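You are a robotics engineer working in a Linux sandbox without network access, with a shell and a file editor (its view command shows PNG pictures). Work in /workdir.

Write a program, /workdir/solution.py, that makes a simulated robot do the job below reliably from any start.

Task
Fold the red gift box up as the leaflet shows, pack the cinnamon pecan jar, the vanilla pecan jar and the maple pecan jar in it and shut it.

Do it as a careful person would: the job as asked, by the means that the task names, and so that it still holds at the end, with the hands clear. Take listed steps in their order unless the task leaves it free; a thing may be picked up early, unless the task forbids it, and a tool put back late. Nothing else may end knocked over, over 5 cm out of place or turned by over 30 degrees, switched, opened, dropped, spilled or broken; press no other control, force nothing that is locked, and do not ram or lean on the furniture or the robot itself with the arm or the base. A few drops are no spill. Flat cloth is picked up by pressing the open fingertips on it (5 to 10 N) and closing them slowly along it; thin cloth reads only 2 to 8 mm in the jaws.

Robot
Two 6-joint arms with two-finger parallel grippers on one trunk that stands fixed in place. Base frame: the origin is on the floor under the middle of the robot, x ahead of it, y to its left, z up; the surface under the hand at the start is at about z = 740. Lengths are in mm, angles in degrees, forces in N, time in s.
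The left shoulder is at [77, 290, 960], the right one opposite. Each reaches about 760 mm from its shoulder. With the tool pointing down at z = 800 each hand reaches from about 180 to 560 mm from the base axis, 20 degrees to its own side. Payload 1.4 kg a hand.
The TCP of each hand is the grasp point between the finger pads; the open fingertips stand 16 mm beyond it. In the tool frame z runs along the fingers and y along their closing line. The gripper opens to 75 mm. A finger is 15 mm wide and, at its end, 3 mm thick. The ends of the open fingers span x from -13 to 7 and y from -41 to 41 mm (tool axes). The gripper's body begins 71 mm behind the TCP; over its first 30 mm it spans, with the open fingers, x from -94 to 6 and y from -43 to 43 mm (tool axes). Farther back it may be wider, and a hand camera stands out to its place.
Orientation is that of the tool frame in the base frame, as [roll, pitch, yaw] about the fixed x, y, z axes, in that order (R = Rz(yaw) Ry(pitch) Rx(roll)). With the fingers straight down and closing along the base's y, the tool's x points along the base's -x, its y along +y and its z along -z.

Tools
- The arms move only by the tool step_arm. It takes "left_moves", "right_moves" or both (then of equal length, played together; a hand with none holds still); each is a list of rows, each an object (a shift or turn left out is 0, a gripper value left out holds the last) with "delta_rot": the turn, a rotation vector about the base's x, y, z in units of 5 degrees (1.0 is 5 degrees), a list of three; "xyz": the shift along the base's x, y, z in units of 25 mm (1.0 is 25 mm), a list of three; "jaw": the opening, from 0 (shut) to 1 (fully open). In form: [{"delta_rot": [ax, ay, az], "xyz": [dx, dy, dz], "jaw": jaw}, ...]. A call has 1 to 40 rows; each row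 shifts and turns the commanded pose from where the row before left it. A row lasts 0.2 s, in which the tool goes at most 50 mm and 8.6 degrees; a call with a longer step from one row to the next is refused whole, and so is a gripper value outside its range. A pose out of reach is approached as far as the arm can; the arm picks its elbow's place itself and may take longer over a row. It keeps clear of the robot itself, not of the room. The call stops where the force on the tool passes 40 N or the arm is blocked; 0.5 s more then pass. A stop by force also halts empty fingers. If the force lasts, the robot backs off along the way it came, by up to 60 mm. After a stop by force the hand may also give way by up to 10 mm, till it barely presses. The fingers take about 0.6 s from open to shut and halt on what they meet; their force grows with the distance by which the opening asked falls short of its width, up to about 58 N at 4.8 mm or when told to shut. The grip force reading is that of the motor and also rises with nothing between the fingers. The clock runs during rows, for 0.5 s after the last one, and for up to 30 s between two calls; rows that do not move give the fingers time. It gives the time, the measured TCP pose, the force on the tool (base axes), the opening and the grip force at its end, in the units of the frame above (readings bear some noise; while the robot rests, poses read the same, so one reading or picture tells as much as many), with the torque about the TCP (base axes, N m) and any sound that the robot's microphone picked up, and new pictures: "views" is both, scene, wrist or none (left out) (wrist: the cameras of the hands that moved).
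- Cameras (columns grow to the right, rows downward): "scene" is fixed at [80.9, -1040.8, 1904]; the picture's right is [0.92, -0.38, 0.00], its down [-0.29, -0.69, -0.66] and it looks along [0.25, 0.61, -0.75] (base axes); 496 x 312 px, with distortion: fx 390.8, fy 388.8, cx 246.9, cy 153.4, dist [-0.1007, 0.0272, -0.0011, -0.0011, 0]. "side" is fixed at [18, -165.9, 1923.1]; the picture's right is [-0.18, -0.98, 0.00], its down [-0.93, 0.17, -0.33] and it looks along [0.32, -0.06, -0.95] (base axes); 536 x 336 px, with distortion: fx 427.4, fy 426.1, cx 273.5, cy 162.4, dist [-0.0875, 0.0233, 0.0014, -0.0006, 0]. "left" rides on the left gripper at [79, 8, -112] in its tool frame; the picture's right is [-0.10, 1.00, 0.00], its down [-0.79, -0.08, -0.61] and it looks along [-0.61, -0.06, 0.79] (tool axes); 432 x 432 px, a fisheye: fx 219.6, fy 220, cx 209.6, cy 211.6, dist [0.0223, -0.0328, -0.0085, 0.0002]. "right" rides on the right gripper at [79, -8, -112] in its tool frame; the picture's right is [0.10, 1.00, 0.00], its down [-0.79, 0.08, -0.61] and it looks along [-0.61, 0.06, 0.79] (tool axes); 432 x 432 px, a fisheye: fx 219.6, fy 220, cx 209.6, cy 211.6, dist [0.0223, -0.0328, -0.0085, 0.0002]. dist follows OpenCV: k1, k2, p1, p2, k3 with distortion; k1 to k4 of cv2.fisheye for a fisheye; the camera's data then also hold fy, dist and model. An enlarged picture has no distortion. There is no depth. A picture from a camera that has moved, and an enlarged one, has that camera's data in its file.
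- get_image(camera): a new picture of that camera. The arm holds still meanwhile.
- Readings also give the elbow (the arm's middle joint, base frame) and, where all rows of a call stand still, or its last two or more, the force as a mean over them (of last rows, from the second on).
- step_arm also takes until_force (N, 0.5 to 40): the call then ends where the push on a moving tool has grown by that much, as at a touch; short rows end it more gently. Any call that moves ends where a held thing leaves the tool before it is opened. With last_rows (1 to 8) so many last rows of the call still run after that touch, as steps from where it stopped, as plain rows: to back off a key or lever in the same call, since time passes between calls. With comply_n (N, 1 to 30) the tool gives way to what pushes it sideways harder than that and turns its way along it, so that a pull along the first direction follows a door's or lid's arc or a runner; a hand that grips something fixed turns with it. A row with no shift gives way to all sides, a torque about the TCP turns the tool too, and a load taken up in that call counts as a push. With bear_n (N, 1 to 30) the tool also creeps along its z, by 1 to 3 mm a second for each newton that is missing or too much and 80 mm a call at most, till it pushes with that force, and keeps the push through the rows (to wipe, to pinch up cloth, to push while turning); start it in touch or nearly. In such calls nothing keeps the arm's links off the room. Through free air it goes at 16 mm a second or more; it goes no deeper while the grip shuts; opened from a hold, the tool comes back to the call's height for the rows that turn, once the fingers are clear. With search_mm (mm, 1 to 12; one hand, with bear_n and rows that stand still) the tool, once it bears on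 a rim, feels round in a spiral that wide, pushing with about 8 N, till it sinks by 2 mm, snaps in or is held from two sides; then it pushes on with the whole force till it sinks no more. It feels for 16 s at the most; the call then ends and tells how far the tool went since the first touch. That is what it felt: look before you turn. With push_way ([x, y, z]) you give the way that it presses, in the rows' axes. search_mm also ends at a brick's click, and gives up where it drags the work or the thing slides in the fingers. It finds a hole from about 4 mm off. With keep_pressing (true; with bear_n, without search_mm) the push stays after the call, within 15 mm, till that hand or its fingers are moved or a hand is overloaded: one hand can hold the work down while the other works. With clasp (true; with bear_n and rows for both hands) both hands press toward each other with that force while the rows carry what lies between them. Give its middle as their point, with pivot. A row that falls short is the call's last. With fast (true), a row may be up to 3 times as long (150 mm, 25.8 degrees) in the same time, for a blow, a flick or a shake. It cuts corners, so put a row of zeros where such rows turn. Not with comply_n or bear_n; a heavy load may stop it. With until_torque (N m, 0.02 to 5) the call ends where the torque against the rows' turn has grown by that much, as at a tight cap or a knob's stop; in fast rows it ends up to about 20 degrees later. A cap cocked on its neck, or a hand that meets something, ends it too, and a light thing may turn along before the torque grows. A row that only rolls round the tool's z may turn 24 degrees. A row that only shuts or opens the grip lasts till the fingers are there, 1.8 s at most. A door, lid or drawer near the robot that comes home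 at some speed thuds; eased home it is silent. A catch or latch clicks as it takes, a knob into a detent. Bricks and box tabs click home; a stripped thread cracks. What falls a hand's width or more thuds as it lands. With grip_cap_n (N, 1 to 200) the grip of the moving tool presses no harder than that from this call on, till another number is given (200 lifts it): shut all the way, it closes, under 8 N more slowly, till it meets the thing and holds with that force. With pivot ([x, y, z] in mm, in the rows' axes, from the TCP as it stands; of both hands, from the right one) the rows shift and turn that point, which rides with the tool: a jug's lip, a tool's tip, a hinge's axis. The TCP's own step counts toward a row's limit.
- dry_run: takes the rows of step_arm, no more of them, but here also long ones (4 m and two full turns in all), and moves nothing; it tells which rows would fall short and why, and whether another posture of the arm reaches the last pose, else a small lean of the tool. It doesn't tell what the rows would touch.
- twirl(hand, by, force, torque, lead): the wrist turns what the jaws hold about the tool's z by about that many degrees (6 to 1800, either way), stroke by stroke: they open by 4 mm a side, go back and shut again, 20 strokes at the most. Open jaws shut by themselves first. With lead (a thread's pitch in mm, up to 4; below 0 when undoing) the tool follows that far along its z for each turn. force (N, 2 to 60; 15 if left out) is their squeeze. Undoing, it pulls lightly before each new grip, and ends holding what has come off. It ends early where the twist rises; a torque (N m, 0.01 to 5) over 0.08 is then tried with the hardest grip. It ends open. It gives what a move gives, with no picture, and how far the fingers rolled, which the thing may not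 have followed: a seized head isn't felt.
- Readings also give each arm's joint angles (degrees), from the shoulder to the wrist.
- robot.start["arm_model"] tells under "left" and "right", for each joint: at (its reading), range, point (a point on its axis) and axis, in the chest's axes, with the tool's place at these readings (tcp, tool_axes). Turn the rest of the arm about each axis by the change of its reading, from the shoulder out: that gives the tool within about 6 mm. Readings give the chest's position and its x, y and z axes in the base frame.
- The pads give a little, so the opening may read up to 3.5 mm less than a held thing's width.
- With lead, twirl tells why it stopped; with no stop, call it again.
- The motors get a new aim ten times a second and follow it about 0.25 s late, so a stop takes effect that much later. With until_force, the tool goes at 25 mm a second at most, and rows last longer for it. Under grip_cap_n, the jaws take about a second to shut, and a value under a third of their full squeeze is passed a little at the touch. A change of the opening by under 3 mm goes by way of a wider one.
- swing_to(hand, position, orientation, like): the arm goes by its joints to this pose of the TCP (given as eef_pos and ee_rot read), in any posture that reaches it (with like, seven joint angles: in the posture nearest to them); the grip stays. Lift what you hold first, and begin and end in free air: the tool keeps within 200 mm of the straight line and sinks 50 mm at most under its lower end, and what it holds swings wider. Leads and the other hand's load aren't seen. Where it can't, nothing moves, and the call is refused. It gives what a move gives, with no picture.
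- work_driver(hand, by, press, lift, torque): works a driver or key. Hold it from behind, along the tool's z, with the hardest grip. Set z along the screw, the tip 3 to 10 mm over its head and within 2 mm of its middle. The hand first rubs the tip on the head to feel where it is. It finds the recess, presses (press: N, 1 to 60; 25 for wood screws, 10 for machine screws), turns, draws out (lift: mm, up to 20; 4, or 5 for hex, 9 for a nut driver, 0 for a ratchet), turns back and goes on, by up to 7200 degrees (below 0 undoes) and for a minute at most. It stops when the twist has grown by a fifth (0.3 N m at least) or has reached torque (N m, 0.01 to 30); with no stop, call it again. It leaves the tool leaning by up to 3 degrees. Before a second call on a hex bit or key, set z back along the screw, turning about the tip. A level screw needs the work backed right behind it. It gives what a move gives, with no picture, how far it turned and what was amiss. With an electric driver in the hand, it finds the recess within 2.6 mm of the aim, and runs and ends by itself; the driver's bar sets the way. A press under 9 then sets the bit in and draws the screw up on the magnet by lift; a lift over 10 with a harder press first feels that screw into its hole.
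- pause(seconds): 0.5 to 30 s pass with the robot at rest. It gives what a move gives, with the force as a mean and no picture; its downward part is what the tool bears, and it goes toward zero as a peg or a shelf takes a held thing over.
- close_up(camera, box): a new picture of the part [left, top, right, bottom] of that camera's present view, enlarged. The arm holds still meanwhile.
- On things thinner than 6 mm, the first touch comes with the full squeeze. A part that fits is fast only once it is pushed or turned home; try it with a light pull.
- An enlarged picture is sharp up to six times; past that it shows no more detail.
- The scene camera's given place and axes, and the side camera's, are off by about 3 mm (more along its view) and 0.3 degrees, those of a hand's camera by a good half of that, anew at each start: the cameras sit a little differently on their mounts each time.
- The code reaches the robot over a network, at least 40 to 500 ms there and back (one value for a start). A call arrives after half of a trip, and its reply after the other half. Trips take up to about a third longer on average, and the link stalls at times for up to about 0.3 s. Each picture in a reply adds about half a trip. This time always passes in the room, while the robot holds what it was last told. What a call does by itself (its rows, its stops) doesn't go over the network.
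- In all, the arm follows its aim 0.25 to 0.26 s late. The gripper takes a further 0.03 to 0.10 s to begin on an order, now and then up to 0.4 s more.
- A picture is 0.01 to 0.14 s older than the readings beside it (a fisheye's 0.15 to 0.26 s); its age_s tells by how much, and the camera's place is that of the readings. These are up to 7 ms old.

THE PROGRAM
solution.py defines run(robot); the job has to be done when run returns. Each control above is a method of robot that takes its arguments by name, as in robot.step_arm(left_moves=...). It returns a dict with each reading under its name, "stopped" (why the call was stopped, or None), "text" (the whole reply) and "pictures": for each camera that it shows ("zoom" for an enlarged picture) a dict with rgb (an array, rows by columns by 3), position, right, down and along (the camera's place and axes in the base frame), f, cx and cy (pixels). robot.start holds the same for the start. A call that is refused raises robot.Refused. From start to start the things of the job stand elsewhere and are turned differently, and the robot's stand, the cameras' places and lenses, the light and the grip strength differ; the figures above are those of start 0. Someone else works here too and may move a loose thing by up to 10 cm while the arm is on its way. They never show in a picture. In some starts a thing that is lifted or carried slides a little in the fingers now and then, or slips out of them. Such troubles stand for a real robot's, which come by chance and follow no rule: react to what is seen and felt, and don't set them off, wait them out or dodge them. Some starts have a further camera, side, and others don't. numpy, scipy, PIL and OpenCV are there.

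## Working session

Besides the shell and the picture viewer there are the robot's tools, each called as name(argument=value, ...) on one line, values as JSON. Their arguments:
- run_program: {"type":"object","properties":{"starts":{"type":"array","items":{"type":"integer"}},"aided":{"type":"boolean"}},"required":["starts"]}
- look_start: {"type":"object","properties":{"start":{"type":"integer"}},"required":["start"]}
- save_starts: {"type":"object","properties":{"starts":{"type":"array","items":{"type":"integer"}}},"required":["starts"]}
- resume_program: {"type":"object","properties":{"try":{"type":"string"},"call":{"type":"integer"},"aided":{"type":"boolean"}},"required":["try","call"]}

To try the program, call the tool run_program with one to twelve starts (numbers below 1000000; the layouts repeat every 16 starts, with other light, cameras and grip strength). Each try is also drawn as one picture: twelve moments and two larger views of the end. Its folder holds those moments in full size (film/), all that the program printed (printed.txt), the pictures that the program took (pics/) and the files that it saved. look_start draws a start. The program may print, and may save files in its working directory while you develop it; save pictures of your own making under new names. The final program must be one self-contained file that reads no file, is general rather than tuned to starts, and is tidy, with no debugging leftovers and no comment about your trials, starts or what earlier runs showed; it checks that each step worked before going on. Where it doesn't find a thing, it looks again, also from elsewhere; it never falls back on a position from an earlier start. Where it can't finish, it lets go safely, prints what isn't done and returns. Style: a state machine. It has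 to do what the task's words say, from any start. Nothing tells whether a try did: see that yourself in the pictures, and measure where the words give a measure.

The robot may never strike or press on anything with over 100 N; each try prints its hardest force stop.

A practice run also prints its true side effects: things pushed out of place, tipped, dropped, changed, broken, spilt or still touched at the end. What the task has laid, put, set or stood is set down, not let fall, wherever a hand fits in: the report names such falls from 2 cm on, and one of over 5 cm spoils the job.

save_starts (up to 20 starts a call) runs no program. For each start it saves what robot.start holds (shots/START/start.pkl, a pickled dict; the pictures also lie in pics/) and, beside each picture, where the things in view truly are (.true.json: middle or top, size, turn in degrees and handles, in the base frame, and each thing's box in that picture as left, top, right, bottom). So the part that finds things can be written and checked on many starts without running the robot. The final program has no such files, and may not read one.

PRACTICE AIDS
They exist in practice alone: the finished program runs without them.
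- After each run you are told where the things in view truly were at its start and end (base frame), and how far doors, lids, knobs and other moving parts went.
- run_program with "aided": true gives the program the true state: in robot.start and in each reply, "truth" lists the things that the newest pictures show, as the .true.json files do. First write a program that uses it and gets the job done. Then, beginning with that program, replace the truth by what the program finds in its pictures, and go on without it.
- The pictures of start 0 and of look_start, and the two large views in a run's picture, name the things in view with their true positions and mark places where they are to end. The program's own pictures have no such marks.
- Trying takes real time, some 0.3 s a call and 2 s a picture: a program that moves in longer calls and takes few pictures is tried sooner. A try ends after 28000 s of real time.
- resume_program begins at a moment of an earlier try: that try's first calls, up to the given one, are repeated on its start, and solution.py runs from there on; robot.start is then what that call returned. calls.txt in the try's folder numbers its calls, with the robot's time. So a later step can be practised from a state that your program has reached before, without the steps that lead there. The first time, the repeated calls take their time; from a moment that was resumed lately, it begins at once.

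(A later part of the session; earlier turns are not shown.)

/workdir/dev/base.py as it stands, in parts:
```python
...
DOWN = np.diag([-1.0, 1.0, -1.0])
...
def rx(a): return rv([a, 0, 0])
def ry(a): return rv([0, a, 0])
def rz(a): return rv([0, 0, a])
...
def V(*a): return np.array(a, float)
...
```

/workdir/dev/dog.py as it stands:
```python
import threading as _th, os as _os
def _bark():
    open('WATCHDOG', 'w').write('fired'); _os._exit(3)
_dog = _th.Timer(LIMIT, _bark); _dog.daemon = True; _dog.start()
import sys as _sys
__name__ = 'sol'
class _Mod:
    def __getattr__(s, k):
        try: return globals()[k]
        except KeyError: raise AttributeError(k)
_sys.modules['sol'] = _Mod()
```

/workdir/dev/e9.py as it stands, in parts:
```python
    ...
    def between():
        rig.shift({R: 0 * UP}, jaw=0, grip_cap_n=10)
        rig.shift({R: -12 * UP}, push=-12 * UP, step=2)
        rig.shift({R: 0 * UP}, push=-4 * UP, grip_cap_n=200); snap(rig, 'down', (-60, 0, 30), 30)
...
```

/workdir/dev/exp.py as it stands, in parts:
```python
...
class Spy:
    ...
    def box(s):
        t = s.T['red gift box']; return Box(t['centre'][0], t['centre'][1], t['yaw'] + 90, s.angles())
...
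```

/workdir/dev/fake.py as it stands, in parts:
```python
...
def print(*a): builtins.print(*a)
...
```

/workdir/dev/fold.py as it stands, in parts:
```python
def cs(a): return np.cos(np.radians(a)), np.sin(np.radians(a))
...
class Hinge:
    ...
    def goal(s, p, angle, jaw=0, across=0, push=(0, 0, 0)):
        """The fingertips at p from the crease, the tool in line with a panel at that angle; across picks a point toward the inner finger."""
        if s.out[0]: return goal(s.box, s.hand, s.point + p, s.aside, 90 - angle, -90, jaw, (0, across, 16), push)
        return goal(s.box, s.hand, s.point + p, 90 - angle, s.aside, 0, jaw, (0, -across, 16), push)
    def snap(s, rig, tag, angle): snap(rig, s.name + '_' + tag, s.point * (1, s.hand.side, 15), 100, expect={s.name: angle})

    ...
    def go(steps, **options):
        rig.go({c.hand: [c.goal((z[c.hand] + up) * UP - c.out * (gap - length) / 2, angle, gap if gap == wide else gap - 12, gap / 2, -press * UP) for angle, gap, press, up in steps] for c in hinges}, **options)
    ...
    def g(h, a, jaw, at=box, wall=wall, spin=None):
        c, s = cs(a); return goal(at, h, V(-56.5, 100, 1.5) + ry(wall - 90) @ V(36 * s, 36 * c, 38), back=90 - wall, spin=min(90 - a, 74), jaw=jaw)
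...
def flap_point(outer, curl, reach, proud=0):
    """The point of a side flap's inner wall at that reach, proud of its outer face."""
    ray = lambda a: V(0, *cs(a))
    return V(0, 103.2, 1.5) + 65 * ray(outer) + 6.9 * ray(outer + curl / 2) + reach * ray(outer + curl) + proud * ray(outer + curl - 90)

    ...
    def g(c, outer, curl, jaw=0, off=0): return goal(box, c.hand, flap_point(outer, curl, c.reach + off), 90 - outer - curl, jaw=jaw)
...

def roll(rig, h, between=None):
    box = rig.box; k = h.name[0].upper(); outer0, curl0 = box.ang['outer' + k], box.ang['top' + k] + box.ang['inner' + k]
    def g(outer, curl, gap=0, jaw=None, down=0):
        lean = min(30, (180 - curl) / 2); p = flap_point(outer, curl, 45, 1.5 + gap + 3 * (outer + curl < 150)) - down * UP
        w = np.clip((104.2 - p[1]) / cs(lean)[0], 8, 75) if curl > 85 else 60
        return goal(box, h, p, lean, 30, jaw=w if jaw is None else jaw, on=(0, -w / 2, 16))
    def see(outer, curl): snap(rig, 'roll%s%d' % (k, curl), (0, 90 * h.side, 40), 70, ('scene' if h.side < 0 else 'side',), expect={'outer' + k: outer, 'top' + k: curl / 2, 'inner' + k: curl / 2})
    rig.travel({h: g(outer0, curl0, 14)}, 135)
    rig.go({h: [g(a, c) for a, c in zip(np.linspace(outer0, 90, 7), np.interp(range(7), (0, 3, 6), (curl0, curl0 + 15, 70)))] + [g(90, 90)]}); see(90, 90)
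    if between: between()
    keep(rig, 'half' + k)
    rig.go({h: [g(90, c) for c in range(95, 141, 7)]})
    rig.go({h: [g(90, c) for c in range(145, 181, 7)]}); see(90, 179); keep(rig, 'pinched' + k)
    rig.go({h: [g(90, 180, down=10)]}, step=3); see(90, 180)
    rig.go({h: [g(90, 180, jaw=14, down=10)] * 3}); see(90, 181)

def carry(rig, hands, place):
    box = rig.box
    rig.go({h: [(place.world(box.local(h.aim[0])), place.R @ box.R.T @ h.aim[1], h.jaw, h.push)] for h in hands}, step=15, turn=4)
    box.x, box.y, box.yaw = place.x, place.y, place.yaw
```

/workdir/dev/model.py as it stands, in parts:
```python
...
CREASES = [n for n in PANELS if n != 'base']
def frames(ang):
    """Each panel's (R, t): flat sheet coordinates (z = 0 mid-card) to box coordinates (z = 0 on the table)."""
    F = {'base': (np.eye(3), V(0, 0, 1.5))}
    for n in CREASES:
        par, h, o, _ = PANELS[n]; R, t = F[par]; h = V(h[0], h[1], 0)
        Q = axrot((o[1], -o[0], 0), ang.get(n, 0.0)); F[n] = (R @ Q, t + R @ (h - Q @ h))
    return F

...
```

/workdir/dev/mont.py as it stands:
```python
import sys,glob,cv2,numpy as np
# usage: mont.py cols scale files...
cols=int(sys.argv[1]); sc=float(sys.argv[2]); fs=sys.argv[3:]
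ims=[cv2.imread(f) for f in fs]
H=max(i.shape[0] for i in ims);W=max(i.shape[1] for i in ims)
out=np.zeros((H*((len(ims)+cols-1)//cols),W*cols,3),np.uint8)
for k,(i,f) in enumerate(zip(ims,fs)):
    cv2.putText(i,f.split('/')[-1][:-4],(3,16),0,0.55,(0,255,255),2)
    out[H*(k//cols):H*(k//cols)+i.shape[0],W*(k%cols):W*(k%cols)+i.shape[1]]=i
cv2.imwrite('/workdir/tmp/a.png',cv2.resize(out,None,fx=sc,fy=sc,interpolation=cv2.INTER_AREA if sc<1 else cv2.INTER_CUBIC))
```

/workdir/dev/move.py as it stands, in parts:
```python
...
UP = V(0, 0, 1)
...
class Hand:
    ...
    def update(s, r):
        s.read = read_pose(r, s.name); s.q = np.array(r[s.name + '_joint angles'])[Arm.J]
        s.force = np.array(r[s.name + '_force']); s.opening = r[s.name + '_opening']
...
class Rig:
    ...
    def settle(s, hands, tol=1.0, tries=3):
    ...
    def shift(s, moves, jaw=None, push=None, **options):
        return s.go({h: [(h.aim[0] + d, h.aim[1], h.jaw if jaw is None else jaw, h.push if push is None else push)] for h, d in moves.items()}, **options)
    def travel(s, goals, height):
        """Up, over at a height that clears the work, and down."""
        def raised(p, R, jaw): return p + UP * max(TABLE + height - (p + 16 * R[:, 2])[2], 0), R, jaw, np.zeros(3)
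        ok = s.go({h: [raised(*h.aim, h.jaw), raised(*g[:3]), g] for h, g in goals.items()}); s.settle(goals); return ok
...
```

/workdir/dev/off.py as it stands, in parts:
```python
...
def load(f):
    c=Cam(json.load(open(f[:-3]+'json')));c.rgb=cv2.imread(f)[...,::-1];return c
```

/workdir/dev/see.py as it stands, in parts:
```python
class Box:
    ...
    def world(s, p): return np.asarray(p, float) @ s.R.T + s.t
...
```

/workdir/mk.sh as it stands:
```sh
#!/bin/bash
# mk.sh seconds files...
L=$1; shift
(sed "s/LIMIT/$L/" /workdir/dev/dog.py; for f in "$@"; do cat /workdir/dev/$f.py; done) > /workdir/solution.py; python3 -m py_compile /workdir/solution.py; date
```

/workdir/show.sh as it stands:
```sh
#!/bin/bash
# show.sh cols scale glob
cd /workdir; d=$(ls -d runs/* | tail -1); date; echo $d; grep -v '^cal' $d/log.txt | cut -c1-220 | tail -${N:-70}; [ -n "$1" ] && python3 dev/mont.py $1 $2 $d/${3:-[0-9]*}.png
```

resume_program(try="039_start9", call=258, aided=true)

```text
start 9: the program ran to its end; ended at 442 s after 17 calls; force stops 1, the hardest at 42 N; side effects: gift box right front ear is still touched; gift box left front ear is still touched; gift box right back ear is still touched; gift box left roll is still touched; gift box left inner is still touched; picture: runs/041_start9/film.png
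truly, at the start (base frame, mm): red gift box middle [388.0, 30.0, 741.0], turned -82.0 degrees; cinnamon pecan jar middle [518.0, 240.0, 761.0], turned -59.0 degrees; red gift box inside top [392.0, 31.0, 743.0], turned -82.0 degrees; vanilla pecan jar middle [604.0, 217.0, 761.0], turned 11.0 degrees; maple pecan jar middle [361.0, -273.0, 761.0], turned -90.0 degrees; red gift box right front ear middle [319.0, -106.0, 741.0], turned to -0.0 degrees (shut 90.0, open 0.0); red gift box right outer wall middle [407.0, -104.0, 741.0], turned to -0.0 degrees (shut 90.0, open 0.0); red gift box front wall middle [300.0, 18.0, 741.0], turned to 0.0 degrees (shut 90.0, open 0.0); red gift box right wall top middle [412.0, -140.0, 741.0], turned to 0.0 degrees (shut 90.0, open 0.0); red gift box right inner wall middle [417.0, -175.0, 741.0], turned to 0.0 degrees (shut 90.0, open 0.0); red gift box right back ear middle [492.0, -81.0, 741.0], turned to 0.0 degrees (shut 90.0, open 0.0); large flame ring middle [355.0, 380.0, 749.0], turned -81.0 degrees; red gift box back wall middle [476.0, 43.0, 741.0], turned to -0.0 degrees (shut 90.0, open 0.0); red gift box left front ear middle [284.0, 142.0, 741.0], turned to -0.0 degrees (shut 90.0, open 0.0); red gift box left outer wall middle [369.0, 165.0, 741.0], turned to -0.0 degrees (shut 90.0, open 0.0); red gift box right lid wing middle [579.0, -60.0, 741.0], turned to 0.0 degrees (shut 90.0, open 0.0)
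truly, at the end (base frame, mm): red gift box middle [408.0, -28.0, 743.0], turned -94.0 degrees; cinnamon pecan jar middle [518.0, 240.0, 761.0], turned -59.0 degrees; red gift box inside top [412.0, -28.0, 745.0], turned -94.0 degrees; vanilla pecan jar middle [604.0, 217.0, 761.0], turned 11.0 degrees; maple pecan jar middle [251.0, -379.0, 761.0], turned -88.0 degrees; red gift box left outer wall middle [419.0, 106.0, 752.0], turned to 20.1 degrees (shut 90.0, open 0.0); red gift box left wall top middle [421.0, 138.0, 766.0], turned to 47.4 degrees (shut 90.0, open 0.0); red gift box left inner wall middle [420.0, 128.0, 799.0], turned to 43.8 degrees (shut 90.0, open 0.0); red gift box right front ear middle [363.0, -115.0, 780.0], turned to 111.6 degrees (shut 90.0, open 0.0); red gift box right back ear middle [434.0, -121.0, 776.0], turned to 110.5 degrees (shut 90.0, open 0.0); red gift box left front ear middle [377.0, 87.0, 776.0], turned to 62.4 degrees (shut 90.0, open 0.0); red gift box right outer wall middle [399.0, -156.0, 766.0], turned to 38.0 degrees (shut 90.0, open 0.0); red gift box left back ear middle [447.0, 69.0, 773.0], turned to 91.1 degrees (shut 90.0, open 0.0); red gift box right wall top middle [397.0, -184.0, 788.0], turned to -0.4 degrees (shut 90.0, open 0.0); red gift box front wall middle [347.0, -23.0, 775.0], turned to 80.2 degrees (shut 90.0, open 0.0); red gift box back wall middle [465.0, -32.0, 776.0], turned to 89.9 degrees (shut 90.0, open 0.0)
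truly, parts that move: red gift box right front ear turns from 90 (shut) to 0 (open) degrees: -0 at the start, -0 to 114.6 on the way, 111.6 at the end; red gift box right outer wall turns from 90 (shut) to 0 (open) degrees: -0 at the start, -0 to 39.2 on the way, 38 at the end; red gift box front wall turns from 90 (shut) to 0 (open) degrees: 0 at the start, 0 to 82.4 on the way, 80.2 at the end; red gift box right wall top turns from 90 (shut) to 0 (open) degrees: 0 at the start, -0.5 to 0 on the way, -0.4 at the end; red gift box right inner wall turns from 90 (shut) to 0 (open) degrees: 0 at the start, 0 to 13.9 on the way, 13.9 at the end; red gift box right back ear turns from 90 (shut) to 0 (open) degrees: 0 at the start, 0 to 113.7 on the way, 110.5 at the end; red gift box back wall turns from 90 (shut) to 0 (open) degrees: -0 at the start, -0 to 90.3 on the way, 89.9 at the end; red gift box left front ear turns from 90 (shut) to 0 (open) degrees: -0 at the start, -0 to 85.3 on the way, 62.4 at the end
```

```bash
cd /workdir && ./show.sh 3 1
```

```text
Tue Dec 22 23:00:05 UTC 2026
runs/041_start9
   rollL90 | l 9,98,53 e 9,19,-5 F -1,15,13 o59 | r 7,-110,26 e 3,-10,0 F 2,-8,6 o2
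# 269 rollL90 t 434.2 box 403 -22 743 -4 1 bearL=91 bearR=97 fearL=85 fearR=98 innerL=45 innerR=13 outerL=41 outerR=38 topL=7
   down | l -6,117,54 e 7,14,-5 F -1,9,9 o59 | r 1,-81,16 e 4,-4,2 F -2,-10,11 o5
# 273 down t 439.4 box 402 -28 742 -3 0 bearL=91 bearR=113 fearL=85 fearR=114 front=82 innerL=44 outerL=40 outerR=38 topL=6
KEEP halfL 273
   > 274 stopped in row 5 (left hand): the force on the tool passed its limit at 42 N (the readings are from after the stop)
TROUBLE stopped in row 5 (left hand): the force on the tool passed its limit at 42 N (the readings are from after the stop); the commanded pose is now the measured one
   trouble | l 7,137,24 e 0,0,0 F 2,3,2 o49 | r 7,-78,21 e 10,-7,7 F -2,-8,9 o3
# 275 trouble t 441.7 box 408 -29 743 -4 1 back=90 bearL=91 bearR=110 fearL=58 fearR=111 front=80 innerL=39 outerL=20 outerR=38 topL=52
KEEP trouble 275
```

View /workdir/tmp/a.png

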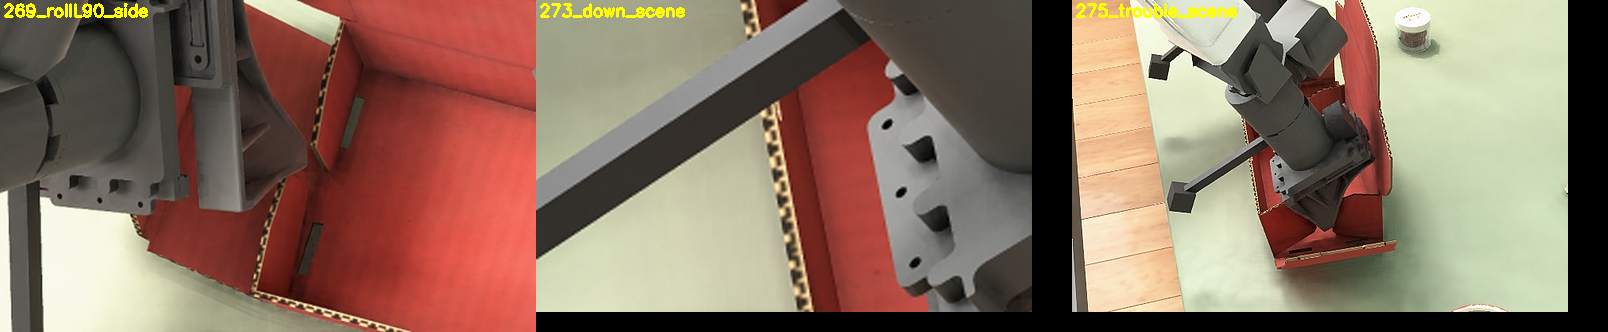

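```bash
cd /workdir && python3 - <<'E'
s=open('dev/fold.py').read()
s=s.replace("lean = min(30, (180 - curl) / 2); p = flap","lean = min(np.clip(105 - outer - curl, 30, 50), (180 - curl) / 2); p = flap")
s=s.replace("rig.travel({h: g(outer0, curl0, 14)}, 135)","rig.travel({h: g(outer0, curl0, 32)}, 135)")
open('dev/fold.py','w').write(s)
E
./mk.sh 600 base model see move exp fold e9
```

```text
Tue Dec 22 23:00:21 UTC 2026
```

resume_program(try="039_start9", call=258, aided=true)

```text
start 9: the program ran to its end; ended at 450 s after 22 calls; force stops 0; side effects: gift box right front ear is still touched; gift box right back ear is still touched; gift box left inner is still touched; picture: runs/042_start9/film.png
truly, at the start (base frame, mm): red gift box middle [388.0, 30.0, 741.0], turned -82.0 degrees; cinnamon pecan jar middle [518.0, 240.0, 761.0], turned -59.0 degrees; red gift box inside top [392.0, 31.0, 743.0], turned -82.0 degrees; vanilla pecan jar middle [604.0, 217.0, 761.0], turned 11.0 degrees; maple pecan jar middle [361.0, -273.0, 761.0], turned -90.0 degrees; red gift box right front ear middle [319.0, -106.0, 741.0], turned to -0.0 degrees (shut 90.0, open 0.0); red gift box right outer wall middle [407.0, -104.0, 741.0], turned to -0.0 degrees (shut 90.0, open 0.0); red gift box front wall middle [300.0, 18.0, 741.0], turned to 0.0 degrees (shut 90.0, open 0.0); red gift box right wall top middle [412.0, -140.0, 741.0], turned to 0.0 degrees (shut 90.0, open 0.0); red gift box right inner wall middle [417.0, -175.0, 741.0], turned to 0.0 degrees (shut 90.0, open 0.0); red gift box right back ear middle [492.0, -81.0, 741.0], turned to 0.0 degrees (shut 90.0, open 0.0); large flame ring middle [355.0, 380.0, 749.0],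 turned -81.0 degrees; red gift box back wall middle [476.0, 43.0, 741.0], turned to -0.0 degrees (shut 90.0, open 0.0); red gift box left front ear middle [284.0, 142.0, 741.0], turned to -0.0 degrees (shut 90.0, open 0.0); red gift box left outer wall middle [369.0, 165.0, 741.0], turned to -0.0 degrees (shut 90.0, open 0.0); red gift box right lid wing middle [579.0, -60.0, 741.0], turned to 0.0 degrees (shut 90.0, open 0.0)
truly, at the end (base frame, mm): red gift box middle [394.0, -2.0, 742.0], turned -93.0 degrees; cinnamon pecan jar middle [518.0, 240.0, 761.0], turned -59.0 degrees; red gift box inside top [398.0, -2.0, 743.0], turned -93.0 degrees; vanilla pecan jar middle [604.0, 217.0, 761.0], turned 11.0 degrees; maple pecan jar middle [251.0, -379.0, 761.0], turned -88.0 degrees; red gift box left outer wall middle [400.0, 101.0, 774.0], turned to 90.3 degrees (shut 90.0, open 0.0); red gift box left inner wall middle [400.0, 94.0, 778.0], turned to 119.6 degrees (shut 90.0, open 0.0); red gift box left front ear middle [368.0, 100.0, 773.0], turned to 89.8 degrees (shut 90.0, open 0.0); red gift box right outer wall middle [386.0, -130.0, 762.0], turned to 37.9 degrees (shut 90.0, open 0.0); red gift box right front ear middle [356.0, -100.0, 773.0], turned to 88.7 degrees (shut 90.0, open 0.0); red gift box right back ear middle [420.0, -104.0, 773.0], turned to 89.0 degrees (shut 90.0, open 0.0); red gift box left wall top middle [400.0, 98.0, 808.0], turned to 56.8 degrees (shut 90.0, open 0.0); red gift box right wall top middle [384.0, -159.0, 784.0], turned to -0.4 degrees (shut 90.0, open 0.0); red gift box right inner wall middle [383.0, -181.0, 811.0], turned to 13.9 degrees (shut 90.0, open 0.0); red gift box front wall middle [337.0, 2.0, 774.0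], turned to 89.9 degrees (shut 90.0, open 0.0); red gift box right lid wing middle [447.0, -121.0, 862.0], turned to -0.7 degrees (shut 90.0, open 0.0)
truly, parts that move: red gift box right front ear turns from 90 (shut) to 0 (open) degrees: -0 at the start, -0 to 89.2 on the way, 88.7 at the end; red gift box right outer wall turns from 90 (shut) to 0 (open) degrees: -0 at the start, -0 to 39.2 on the way, 37.9 at the end; red gift box front wall turns from 90 (shut) to 0 (open) degrees: 0 at the start, 0 to 89.9 on the way, 89.9 at the end; red gift box right wall top turns from 90 (shut) to 0 (open) degrees: 0 at the start, -0.5 to 0 on the way, -0.4 at the end; red gift box right inner wall turns from 90 (shut) to 0 (open) degrees: 0 at the start, 0 to 13.9 on the way, 13.9 at the end; red gift box right back ear turns from 90 (shut) to 0 (open) degrees: 0 at the start, 0 to 90.1 on the way, 89 at the end; red gift box back wall turns from 90 (shut) to 0 (open) degrees: -0 at the start, -0 to 90.3 on the way, 90.1 at the end; red gift box left front ear turns from 90 (shut) to 0 (open) degrees: -0 at the start, -0 to 90.1 on the way, 89.8 at the end
```

```bash
cd /workdir && ./show.sh 3 1
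```

```text
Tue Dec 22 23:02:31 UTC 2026
runs/042_start9
   rollL90 | l 1,76,62 e 1,-2,4 F -2,2,3 o59 | r 3,-99,25 e -1,1,-1 F -1,-1,2 o2
# 267 rollL90 t 432.4 box 397 1 742 -3 1 bearL=91 bearR=88 fearL=90 fearR=88 innerL=64 innerR=13 outerL=90 outerR=38 topL=28
   down | l -2,77,63 e 1,-3,4 F -2,1,3 o58 | r 0,-101,12 e -3,-2,-2 F -2,-2,3 o2
# 271 down t 437.0 box 394 0 742 -4 0 bearL=91 bearR=87 fearL=89 fearR=87 innerL=64 innerR=13 outerL=90 outerR=37 topL=26
KEEP halfL 271
   > 273 stopped in row 6 (left hand): the held thing left the tool
   > 274 stopped in row 1 (left hand): the held thing left the tool
   rollL179 | l 4,96,25 e 4,-3,3 F 0,-1,7 o9 | r 6,-99,13 e -2,-1,-1 F 1,0,-1 o2
# 276 rollL179 t 444.7 box 394 -2 742 -4 0 bearL=90 bearR=89 fearL=90 fearR=88 innerL=120 innerR=13 outerL=90 outerR=37 topL=57
KEEP pinchedL 276
   rollL180 | l 5,97,16 e 5,-3,4 F -1,0,6 o9 | r 6,-97,13 e -2,-1,-1 F 0,0,-1 o2
# 278 rollL180 t 446.8 box 394 -2 742 -4 0 bearL=90 bearR=89 fearL=90 fearR=88 front=89 innerL=119 innerR=13 outerL=90 outerR=37 topL=59
   rollL181 | l 3,98,14 e 3,-2,2 F 0,-1,1 o14 | r 6,-97,13 e -2,-1,-1 F 0,0,0 o2
# 280 rollL181 t 448.9 box 394 -2 742 -3 0 bearL=89 bearR=89 fearL=89 fearR=88 front=89 innerL=119 innerR=13 outerL=90 outerR=37 topL=56
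KEEP rolled 280
```

View /workdir/tmp/a.png

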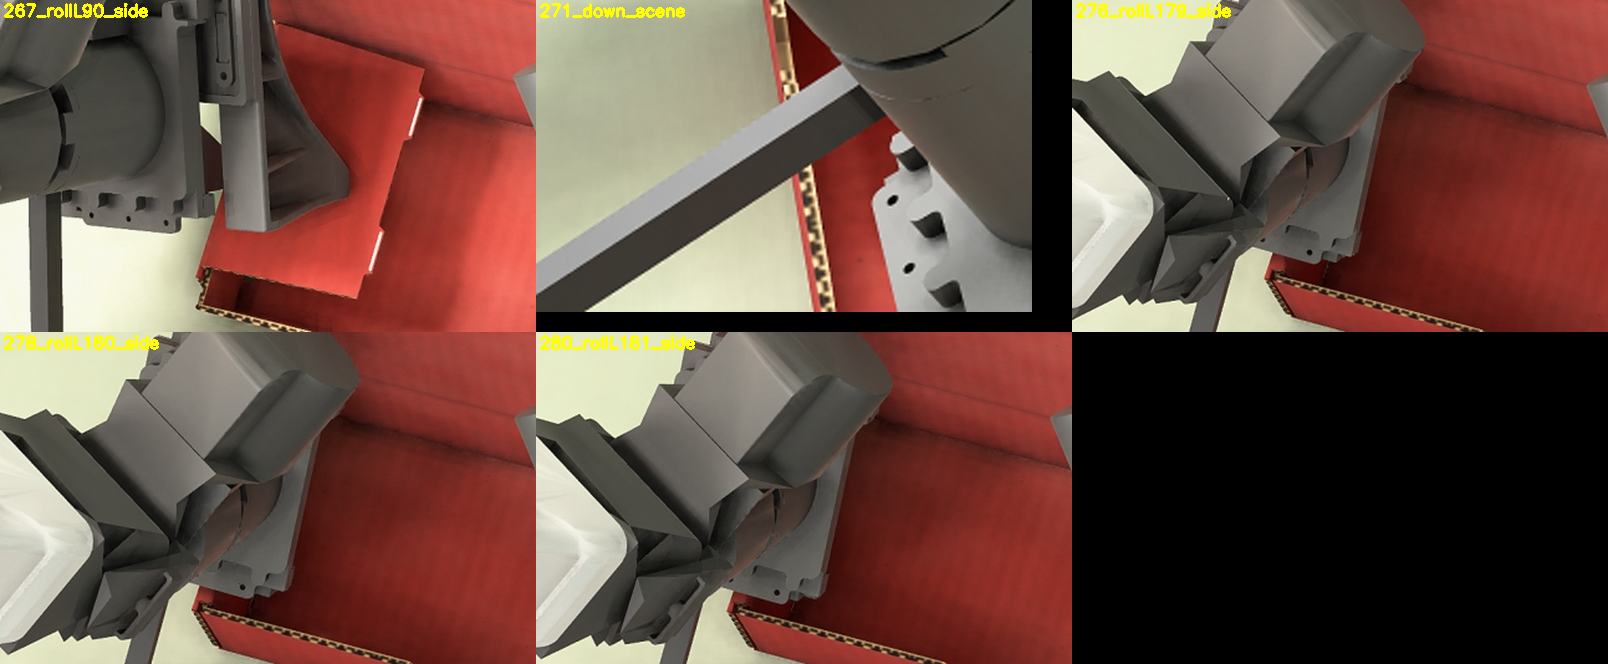

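```bash
cd /workdir && python3 - <<'E'
s=open('dev/fold.py').read()
s=s.replace("1.5 + gap + 3 * (outer + curl < 150)) - down * UP","1.5 + gap + 3 * (outer + curl < 150)) + V(26, 0, -down)")
s=s.replace("return goal(box, h, p, lean, 30, jaw=w if","return goal(box, h, p, lean, 46, jaw=w if")
s=s.replace("""    rig.go({h: [g(90, 180, down=10)]}, step=3); see(90, 180)
""","""    for down in (2, 5, 8, 11, 14, 17, 20, 23):
        rig.go({h: [g(90, 180, down=down)]}, step=3); see(90, 180)
        if h.force[2] > 27: break
""")
open('dev/fold.py','w').write(s)
E
cat > dev/e10.py <<'E'
SAVED = None
def trial(rig, box, L, R):
    box.ang.update(front=88, back=90, fearL=88, fearR=88, bearL=90, bearR=90, outerL=35, outerR=38, innerL=15, innerR=15)
    rig.travel({R: goal(box, R, (4, 100, 26), 0, 28, 0, 2)}, 185); snap(rig, 'hold')
    roll(rig, L)
E
./mk.sh 600 base model see move exp fold e10; python3 dev/fake.py 395 0 -2;  python3 dev/fake.py 430 0 0; ./mk.sh 600 base model see move exp fold e9
```

```text
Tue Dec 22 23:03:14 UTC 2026
hold           t=2  | r:finger-lid 2 z-52..-52, r:finger-fearR 0 z-24..10, r:finger-bearR 0 z-5..16, r:finger-wingR 2 z-52..-52
rollL90        t=9  | l:finger-outerL 0 z4..16, l:finger-innerL 0 z7..16, l:finger-bearL 0 z13..16, r:finger-lid 2 z-52..-52, r:finger-fearR 0 z-24..10, r:finger-bearR 0 z-5..16, r:finger-wingR 2 z-52..-52
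rollL179       t=13  | l:finger-outerL 0 z-56..16, l:finger-topL 0 z-60..-12, l:finger-innerL 0 z-56..16, l:finger-fearL 0 z-47..-21, l:finger-bearL 2 z-18..16, r:finger-lid 2 z-52..-52, r:finger-fearR 0 z-24..10, r:finger-bearR 0 z-5..16, r:finger-wingR 2 z-52..-52
rollL180       t=14  | l:finger-outerL 0 z-59..16, l:body-topL 0 z-62..-14, l:finger-innerL 0 z-59..16, l:finger-fearL 0 z-53..-21, l:finger-bearL 2 z-18..16, r:finger-lid 2 z-52..-52, r:finger-fearR 0 z-24..10, r:finger-bearR 0 z-5..16, r:finger-wingR 2 z-52..-52
rollL180       t=15  | l:finger-outerL 0 z-62..16, l:body-topL 0 z-62..-16, l:finger-innerL 0 z-62..16, l:finger-fearL 0 z-60..-21, l:finger-bearL 2 z-18..16, r:finger-lid 2 z-52..-52, r:finger-fearR 0 z-24..10, r:finger-bearR 0 z-5..16, r:finger-wingR 2 z-52..-52
rollL180       t=16  | l:finger-outerL 0 z-62..16, l:finger-topL 1 z-62..-18, l:finger-innerL 0 z-62..16, l:body-fearL 0 z-62..-21, l:finger-bearL 2 z-18..16, r:finger-lid 2 z-52..-52, r:finger-fearR 0 z-24..10, r:finger-bearR 0 z-5..16, r:finger-wingR 2 z-52..-52
rollL180       t=17  | l:finger-base 2 z16..16, l:finger-outerL 0 z-62..16, l:body-topL 0 z-73..-21, l:finger-innerL 0 z-72..16, l:body-fearL 0 z-62..-21, l:finger-bearL 2 z-25..16, r:finger-lid 2 z-52..-52, r:finger-fearR 0 z-24..10, r:finger-bearR 0 z-5..16, r:finger-wingR 2 z-52..-52
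rollL180       t=18  | l:finger-base 0 z13..16, l:finger-outerL 0 z-62..16, l:body-topL 0 z-73..-23, l:finger-innerL 0 z-73..16, l:body-fearL 0 z-73..-21, l:finger-bearL 2 z-25..16, r:finger-lid 2 z-52..-52, r:finger-fearR 0 z-24..10, r:finger-bearR 0 z-5..16, r:finger-wingR 2 z-52..-52
rollL180       t=19  | l:finger-base 0 z10..16, l:finger-outerL 0 z-62..16, l:body-topL 0 z-72..-25, l:finger-innerL 0 z-73..16, l:body-fearL 0 z-73..-21, l:finger-bearL 2 z-25..16, r:finger-lid 2 z-52..-52, r:finger-fearR 0 z-24..10, r:finger-bearR 0 z-5..16, r:finger-wingR 2 z-52..-52
rollL181       t=20  | l:finger-base 3 z16..16, l:body-outerL 0 z-72..16, l:body-topL 0 z-73..-60, l:body-innerL 0 z-72..-60, l:body-fearL 0 z-62..-60, r:finger-lid 2 z-52..-52, r:finger-fearR 0 z-24..10, r:finger-bearR 0 z-5..16, r:finger-wingR 2 z-52..-52
hold           t=2  | r:finger-lid 2 z-52..-52, r:finger-fearR 0 z-24..10, r:finger-bearR 0 z-5..16, r:finger-wingR 2 z-52..-52
rollL90        t=9  | l:finger-outerL 0 z4..16, l:finger-innerL 0 z7..16, l:finger-bearL 0 z13..16, r:finger-lid 2 z-52..-52, r:finger-fearR 0 z-24..10, r:finger-bearR 0 z-5..16, r:finger-wingR 2 z-52..-52
rollL179       t=13  | l:finger-outerL 0 z-56..16, l:finger-topL 0 z-60..-12, l:finger-innerL 0 z-56..16, l:finger-fearL 0 z-47..-21, l:finger-bearL 2 z-18..16, r:finger-lid 2 z-52..-52, r:finger-fearR 0 z-24..10, r:finger-bearR 0 z-5..16, r:finger-wingR 2 z-52..-52
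rollL180       t=14  | l:finger-outerL 0 z-59..16, l:body-topL 0 z-62..-14, l:finger-innerL 0 z-59..16, l:finger-fearL 0 z-53..-21, l:finger-bearL 2 z-18..16, r:finger-lid 2 z-52..-52, r:finger-fearR 0 z-24..10, r:finger-bearR 0 z-5..16, r:finger-wingR 2 z-52..-52
rollL180       t=15  | l:finger-outerL 0 z-62..16, l:body-topL 0 z-62..-16, l:finger-innerL 0 z-62..16, l:finger-fearL 0 z-60..-21, l:finger-bearL 2 z-18..16, r:finger-lid 2 z-52..-52, r:finger-fearR 0 z-24..10, r:finger-bearR 0 z-5..16, r:finger-wingR 2 z-52..-52
rollL180       t=16  | l:finger-outerL 0 z-62..16, l:finger-topL 1 z-62..-18, l:finger-innerL 0 z-62..16, l:body-fearL 0 z-62..-21, l:finger-bearL 2 z-18..16, r:finger-lid 2 z-52..-52, r:finger-fearR 0 z-24..10, r:finger-bearR 0 z-5..16, r:finger-wingR 2 z-52..-52
rollL180       t=17  | l:finger-base 2 z16..16, l:finger-outerL 0 z-62..16, l:body-topL 0 z-73..-21, l:finger-innerL 0 z-72..16, l:body-fearL 0 z-62..-21, l:finger-bearL 2 z-25..16, r:finger-lid 2 z-52..-52, r:finger-fearR 0 z-24..10, r:finger-bearR 0 z-5..16, r:finger-wingR 2 z-52..-52
rollL180       t=18  | l:finger-base 0 z13..16, l:finger-outerL 0 z-62..16, l:body-topL 0 z-73..-23, l:finger-innerL 0 z-73..16, l:body-fearL 0 z-73..-21, l:finger-bearL 2 z-25..16, r:finger-lid 2 z-52..-52, r:finger-fearR 0 z-24..10, r:finger-bearR 0 z-5..16, r:finger-wingR 2 z-52..-52
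rollL180       t=19  | l:finger-base 0 z10..16, l:finger-outerL 0 z-62..16, l:body-topL 0 z-72..-25, l:finger-innerL 0 z-73..16, l:body-fearL 0 z-73..-21, l:finger-bearL 2 z-25..16, r:finger-lid 2 z-52..-52, r:finger-fearR 0 z-24..10, r:finger-bearR 0 z-5..16, r:finger-wingR 2 z-52..-52
rollL181       t=20  | l:finger-base 3 z16..16, l:body-outerL 0 z-72..16, l:body-topL 0 z-73..-60, l:body-innerL 0 z-72..-60, l:body-fearL 0 z-62..-60, r:finger-lid 2 z-52..-52, r:finger-fearR 0 z-24..10, r:finger-bearR 0 z-5..16, r:finger-wingR 2 z-52..-52
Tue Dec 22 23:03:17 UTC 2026
```

resume_program(try="039_start9", call=258, aided=true)

```text
start 9: the program ran to its end; ended at 457 s after 30 calls; force stops 0; side effects: gift box right front ear is still touched; gift box right back ear is still touched; gift box left side is still touched; gift box left roll is still touched; picture: runs/043_start9/film.png
truly, at the start (base frame, mm): red gift box middle [388.0, 30.0, 741.0], turned -82.0 degrees; cinnamon pecan jar middle [518.0, 240.0, 761.0], turned -59.0 degrees; red gift box inside top [392.0, 31.0, 743.0], turned -82.0 degrees; vanilla pecan jar middle [604.0, 217.0, 761.0], turned 11.0 degrees; maple pecan jar middle [361.0, -273.0, 761.0], turned -90.0 degrees; red gift box right front ear middle [319.0, -106.0, 741.0], turned to -0.0 degrees (shut 90.0, open 0.0); red gift box right outer wall middle [407.0, -104.0, 741.0], turned to -0.0 degrees (shut 90.0, open 0.0); red gift box front wall middle [300.0, 18.0, 741.0], turned to 0.0 degrees (shut 90.0, open 0.0); red gift box right wall top middle [412.0, -140.0, 741.0], turned to 0.0 degrees (shut 90.0, open 0.0); red gift box right inner wall middle [417.0, -175.0, 741.0], turned to 0.0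 degrees (shut 90.0, open 0.0); red gift box right back ear middle [492.0, -81.0, 741.0], turned to 0.0 degrees (shut 90.0, open 0.0); large flame ring middle [355.0, 380.0, 749.0], turned -81.0 degrees; red gift box back wall middle [476.0, 43.0, 741.0], turned to -0.0 degrees (shut 90.0, open 0.0); red gift box left front ear middle [284.0, 142.0, 741.0], turned to -0.0 degrees (shut 90.0, open 0.0); red gift box left outer wall middle [369.0, 165.0, 741.0], turned to -0.0 degrees (shut 90.0, open 0.0); red gift box right lid wing middle [579.0, -60.0, 741.0], turned to 0.0 degrees (shut 90.0, open 0.0)
truly, at the end (base frame, mm): red gift box middle [401.0, -5.0, 742.0], turned -98.0 degrees; cinnamon pecan jar middle [518.0, 240.0, 761.0], turned -59.0 degrees; red gift box inside top [405.0, -6.0, 743.0], turned -98.0 degrees; vanilla pecan jar middle [604.0, 217.0, 761.0], turned 11.0 degrees; maple pecan jar middle [251.0, -379.0, 761.0], turned -88.0 degrees; red gift box left back ear middle [447.0, 90.0, 774.0], turned to 89.5 degrees (shut 90.0, open 0.0); red gift box left inner wall middle [414.0, 91.0, 774.0], turned to 89.6 degrees (shut 90.0, open 0.0); red gift box left outer wall middle [415.0, 97.0, 774.0], turned to 89.6 degrees (shut 90.0, open 0.0); red gift box right outer wall middle [384.0, -134.0, 761.0], turned to 36.3 degrees (shut 90.0, open 0.0); red gift box right front ear middle [357.0, -101.0, 772.0], turned to 87.9 degrees (shut 90.0, open 0.0); red gift box right back ear middle [421.0, -109.0, 774.0], turned to 88.8 degrees (shut 90.0, open 0.0); red gift box left wall top middle [414.0, 94.0, 806.0], turned to 90.5 degrees (shut 90.0, open 0.0); red gift box left front ear middle [384.0, 98.0, 772.0], turned to 89.5 degrees (shut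 90.0, open 0.0); red gift box right wall top middle [381.0, -163.0, 782.0], turned to -0.4 degrees (shut 90.0, open 0.0); red gift box right inner wall middle [377.0, -186.0, 809.0], turned to 14.0 degrees (shut 90.0, open 0.0); red gift box left lid wing middle [479.0, 101.0, 861.0], turned to -0.9 degrees (shut 90.0, open 0.0)
truly, parts that move: red gift box right front ear turns from 90 (shut) to 0 (open) degrees: -0 at the start, -0 to 88.7 on the way, 87.9 at the end; red gift box right outer wall turns from 90 (shut) to 0 (open) degrees: -0 at the start, -0 to 39.2 on the way, 36.3 at the end; red gift box front wall turns from 90 (shut) to 0 (open) degrees: 0 at the start, 0 to 78.5 on the way, 78.5 at the end; red gift box right wall top turns from 90 (shut) to 0 (open) degrees: 0 at the start, -0.5 to 0 on the way, -0.4 at the end; red gift box right inner wall turns from 90 (shut) to 0 (open) degrees: 0 at the start, 0 to 14 on the way, 14 at the end; red gift box right back ear turns from 90 (shut) to 0 (open) degrees: 0 at the start, 0 to 90.1 on the way, 88.8 at the end; red gift box back wall turns from 90 (shut) to 0 (open) degrees: -0 at the start, -0 to 90.3 on the way, 90.2 at the end; red gift box left front ear turns from 90 (shut) to 0 (open) degrees: -0 at the start, -0 to 90.2 on the way, 89.5 at the end
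```

```bash
cd /workdir && ./show.sh 4 0.7
```

```text
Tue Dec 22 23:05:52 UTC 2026
runs/043_start9
   rollL90 | l 32,77,66 e 6,-2,7 F -1,1,3 o58 | r 2,-100,25 e -2,0,-1 F -1,-2,1 o2
# 266 rollL90 t 432.3 box 397 0 742 -3 1 bearL=91 bearR=88 fearL=90 fearR=88 innerL=72 innerR=13 outerL=90 outerR=39 topL=19
   down | r -1,-100,12 e -4,-2,-2 F -2,-1,3 o2
# 270 down t 437.9 box 394 -1 742 -4 0 bearL=91 bearR=87 fearL=89 fearR=87 innerL=73 innerR=13 outerL=90 outerR=36 topL=17
KEEP halfL 270
   rollL179 | l 32,96,27 e 6,-3,5 F -3,1,5 o9 | r 4,-99,12 e -4,-3,-2 F -1,0,6 o2
# 273 rollL179 t 442.7 box 394 -3 741 -4 0 bearL=90 bearR=88 fearL=90 fearR=88 innerL=121 innerR=13 outerL=90 outerR=36 topL=53
KEEP pinchedL 273
   rollL180 | l 32,97,25 e 6,-2,5 F -4,2,6 o10 | r 4,-97,12 e -4,-3,-2 F 0,0,5 o2
# 275 rollL180 t 444.3 box 394 -3 741 -4 0 bearL=90 bearR=88 fearL=90 fearR=88 innerL=120 innerR=13 outerL=90 outerR=36 topL=57
   > 276 stopped in row 1 (left hand): the held thing left the tool
   rollL180 | l 33,98,23 e 7,-1,7 F -4,1,14 o9 | r 4,-97,12 e -4,-2,-2 F -1,0,1 o2
# 278 rollL180 t 447.8 box 394 -3 741 -4 0 bearL=89 bearR=89 fearL=89 fearR=88 innerL=112 innerR=13 outerL=90 outerR=36 topL=67
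   > 279 heard: click, click
   rollL180 | l 35,98,22 e 9,-2,9 F -7,2,16 o9 | r 4,-97,12 e -4,-2,-2 F -1,-1,1 o2
# 280 rollL180 t 449.4 box 394 -3 741 -4 0 bearL=89 bearR=89 fearL=89 fearR=88 innerL=100 innerR=13 outerL=89 outerR=36 topL=80
   rollL180 | l 36,98,22 e 10,-2,11 F -9,2,23 o9 | r 4,-97,12 e -4,-2,-2 F 1,-1,0 o2
# 282 rollL180 t 450.9 box 395 -4 742 -5 0 bearL=89 bearR=89 fearL=89 fearR=88 innerL=95 innerR=13 outerL=89 outerR=36 topL=85
   rollL180 | l 37,98,21 e 11,-2,14 F -14,2,25 o9 | r 5,-97,12 e -4,-3,-2 F -1,-2,1 o2
# 284 rollL180 t 452.7 box 397 -4 742 -6 0 bearL=89 bearR=89 fearL=89 fearR=88 innerL=89 innerR=13 outerL=90 outerR=36 topL=90
   rollL180 | l 38,98,19 e 12,-2,15 F -13,1,31 o9 | r 6,-98,12 e -3,-4,-2 F 1,-1,1 o2
# 286 rollL180 t 454.5 box 400 -6 742 -7 0 bearL=89 bearR=89 fearL=89 fearR=88 innerL=89 innerR=13 outerL=90 outerR=36 topL=90
   rollL181 | l 37,97,22 e 11,-2,11 F -5,-1,12 o13 | r 4,-96,12 e -2,-4,-2 F 2,-1,2 o2
# 288 rollL181 t 456.5 box 401 -5 742 -8 0 bearL=89 bearR=88 fearL=89 fearR=87 innerL=89 innerR=14 outerL=89 outerR=36 topL=90
KEEP rolled 288
```

```bash
cd /workdir
python3 - <<'E'
s=open('dev/fold.py').read()
a=s.index('def roll(rig, h'); b=s.index('def carry(')
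s=s[:a]+'''def roll(rig, h, between=None):
    box = rig.box; k = h.name[0].upper(); outer0, curl0 = box.ang['outer' + k], box.ang['top' + k] + box.ang['inner' + k]
    def g(outer, curl, gap=0, jaw=None, down=0, press=0):
        lean = min(np.clip(105 - outer - curl, 30, 50), (180 - curl) / 2); p = flap_point(outer, curl, 45, 1.5 + gap + 3 * (outer + curl < 150)) + V(16, 0, -down)
        w = np.clip((104.2 - p[1]) / cs(lean)[0], 8, 75) if curl > 85 else 60
        return goal(box, h, p, lean, 41, jaw=w if jaw is None else jaw, on=(0, -w / 2, 16), push=-press * UP)
    def see(outer, curl): snap(rig, 'roll%s%d' % (k, curl), (0, 90 * h.side, 40), 70, ('scene' if h.side < 0 else 'side',), expect={'outer' + k: outer, 'top' + k: curl / 2, 'inner' + k: curl / 2})
    rig.travel({h: g(outer0, curl0, 32)}, 135)
    rig.go({h: [g(a, c) for a, c in zip(np.linspace(outer0, 90, 7), np.interp(range(7), (0, 3, 6), (curl0, curl0 + 15, 70)))] + [g(90, 90)]})
    if between: between()
    rig.go({h: [g(90, c, press=3) for c in list(range(95, 141, 7)) + list(range(145, 181, 7))]}); see(90, 179)
    for press in (22, 28, 34):
        rig.go({h: [g(90, 180, down=5, press=press)]}, step=3); see(90, 180)
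        if h.force[2] > 24: break
    rig.go({h: [g(90, 180, down=5, press=10)]})

def wings(rig, closure=35):
    box = rig.box; hands = list(rig.hands.values())
    def g(h, wing, lid, jaw=0, off=0):
        k = 'wing' + h.name[0].upper(); Q, t = frames({'back': 90, 'lid': lid, k: wing})[k]
        R = box.R @ Q @ ry(90) @ rx(-30 * h.side) @ rz(-90 * h.side) @ DOWN
        return box.world(Q @ V(192, 130 * h.side, 0) + t) - (16 + off) * R[:, 2], R, jaw, np.zeros(3)
    rig.travel({h: g(h, 0, 0, 40, 35) for h in hands}, 150)
    rig.go({h: [g(h, 0, 0, 40)] + [g(h, 0, 0)] * 4 for h in hands}); snap(rig, 'wings0', (50, 0, 120))
    rig.go({h: [g(h, a, 0) for a in np.linspace(0, 96, 13)] for h in hands}); snap(rig, 'wings96', (50, 0, 120), expect=dict(wingL=96, wingR=96))
    rig.go({h: [g(h, 96, a) for a in np.linspace(0, closure, 6)] for h in hands}); snap(rig, 'lid35', (50, 0, 120), expect=dict(lid=closure))
    rig.go({h: [g(h, 92, closure, 16)] * 3 + [g(h, 92, closure, 16, 45)] for h in hands})
    rig.shift({h: V(0, 70 * h.side, 0) for h in hands}); snap(rig, 'lidfree', (50, 0, 120), expect=dict(wingL=88, wingR=88))

def tuck(rig, h):
    box = rig.box; lid0 = box.ang['lid']
    def g(lid, flap, jaw=0, off=0):
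        Q, t = frames({'back': 90, 'lid': lid, 'flap': flap})['flap']; c, s = cs(TAU)
        z = V(s, -c * h.side, 0); x = SG * V(c, s * h.side, 0); R = box.R @ Q @ np.array([x, np.cross(z, x), z]).T
        return box.world(Q @ V(260, 68 * h.side, 0) + t + V(0, off * h.side, 0)) - 16 * R[:, 2], R, jaw, np.zeros(3)
    rig.go({h: [g(lid0, 0, 60, 70)]}); rig.settle([h]); snap(rig, 'beside', (0, 0, 120))
    rig.go({h: [g(lid0, 0, 60)] + [g(lid0, 0)] * 4}); snap(rig, 'flap0', (0, 0, 120))
    rig.go({h: [g(a, f) for a, f in zip(np.linspace(lid0, 54, 18), np.linspace(0, 112, 18))]}); snap(rig, 'flap112', (0, 0, 100), expect=dict(lid=54, flap=112))
    rig.go({h: [g(60, 112), g(65, 110), g(69, 107)]}); snap(rig, 'flapin', (-30, 0, 80), 100, expect=dict(lid=69, flap=107))
    rig.go({h: [g(69, 107, 14)] * 3 + [g(69, 107, 14, 60)]}); snap(rig, 'flapfree', (-30, 0, 80), 100)
TAU, SG = 25, 1

def shut(rig, h):
    box = rig.box
    def g(lid, press=0, off=0):
        Q, t = frames({'back': 90, 'lid': lid})['lid']; return goal(box, h, Q @ V(215, 0, -2 - off) + t, 15, 0, push=-press * UP)
    rig.travel({h: g(box.ang['lid'], off=12)}, 150)
    rig.go({h: [g(a, 3) for a in np.linspace(box.ang['lid'], 91, 6)]}); snap(rig, 'pressed', (-30, 0, 80), 100, expect=dict(lid=90, flap=90))
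    rig.shift({h: V(0, 60, 80)}); snap(rig, 'shut', (-30, 0, 80), 100)

'''+s[b:]
open('dev/fold.py','w').write(s)
E
cat > dev/e10.py <<'E'
SAVED = None
def trial(rig, box, L, R):
    box.ang.update({k: 90 for k in CREASES}); box.ang.update(lid=0, flap=0, wingL=0, wingR=0)
    wings(rig)
    global TAU, SG
    import sys
    TAU, SG = float(sys.argv[4]), float(sys.argv[5])
    tuck(rig, R); shut(rig, L)
E
./mk.sh 600 base model see move exp fold e10; python3 dev/fake.py 440 0 0 25 1;  python3 dev/fake.py 440 0 0 25 -1 | tail -n +5; python3 - <<'E'
import pickle
s=pickle.load(open('/workdir/shots/9/start.pkl','rb'))
print(s['arm_model']['right'])
E
```

```text
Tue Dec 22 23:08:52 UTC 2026
wings0         t=5  | l:finger-wingL 0 z-4..16, r:finger-wingR 0 z-4..16
wings96        t=11  | l:finger-flap 0 z-49..-47, l:finger-wingL 0 z-4..16, r:finger-flap 0 z-49..-47, r:finger-wingR 0 z-4..16
lid35          t=13  | l:finger-flap 0 z-49..-47, l:finger-wingL 0 z-4..16, r:finger-flap 0 z-49..-47, r:finger-wingR 0 z-4..16
lidfree        t=16  | 
TROUBLE the right hand cannot reach [ 410. -154.  905.   84.    9.  -30.] [ -2.5  63.5  73.9  88.   10.2 -20. ]
trouble        t=16  | 
TROUBLE the right hand cannot reach [ 409. -154.  904.   82.    7.  109.] [  -2.    38.8   97.1   83.5   10.6 -118. ]
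trouble        t=16  | 
{'at': [36.42, 25.46, 0.0, 79.61, 74.64, 90.22, 36.24], 'range': [[-148.0, 173.0], [-88.0, 118.0], [0.0, 0.0], [2.0, 175.0], [-88.0, 88.0], [2.0, 178.0], [-118.0, 118.0]], 'point': [[60.0, -300.0, -40.9], [76.1, -288.1, 0.0], [76.1, -288.1, 0.0], [167.4, -220.7, 238.4], [370.3, -71.0, 232.6], [402.4, -47.3, 158.8], [370.9, -70.8, 123.3]], 'axis': [[0.0, 0.0, 1.0], [-0.5937, 0.8047, 0.0], [0.0, 0.0, 0.0], [-0.5937, 0.8047, 0.0], [-0.5937, 0.8047, 0.0], [-0.8046, -0.5937, -0.005], [0.0063, -0.0001, -1.0]], 'slides': [False, False, False, False, False, False, False], 'tcp': [327.7, -70.9, -8.0], 'tool_axes': [[-1.0, -0.0032, -0.0063], [-0.0032, 1.0, -0.0001], [0.0063, -0.0001, -1.0]]}
```

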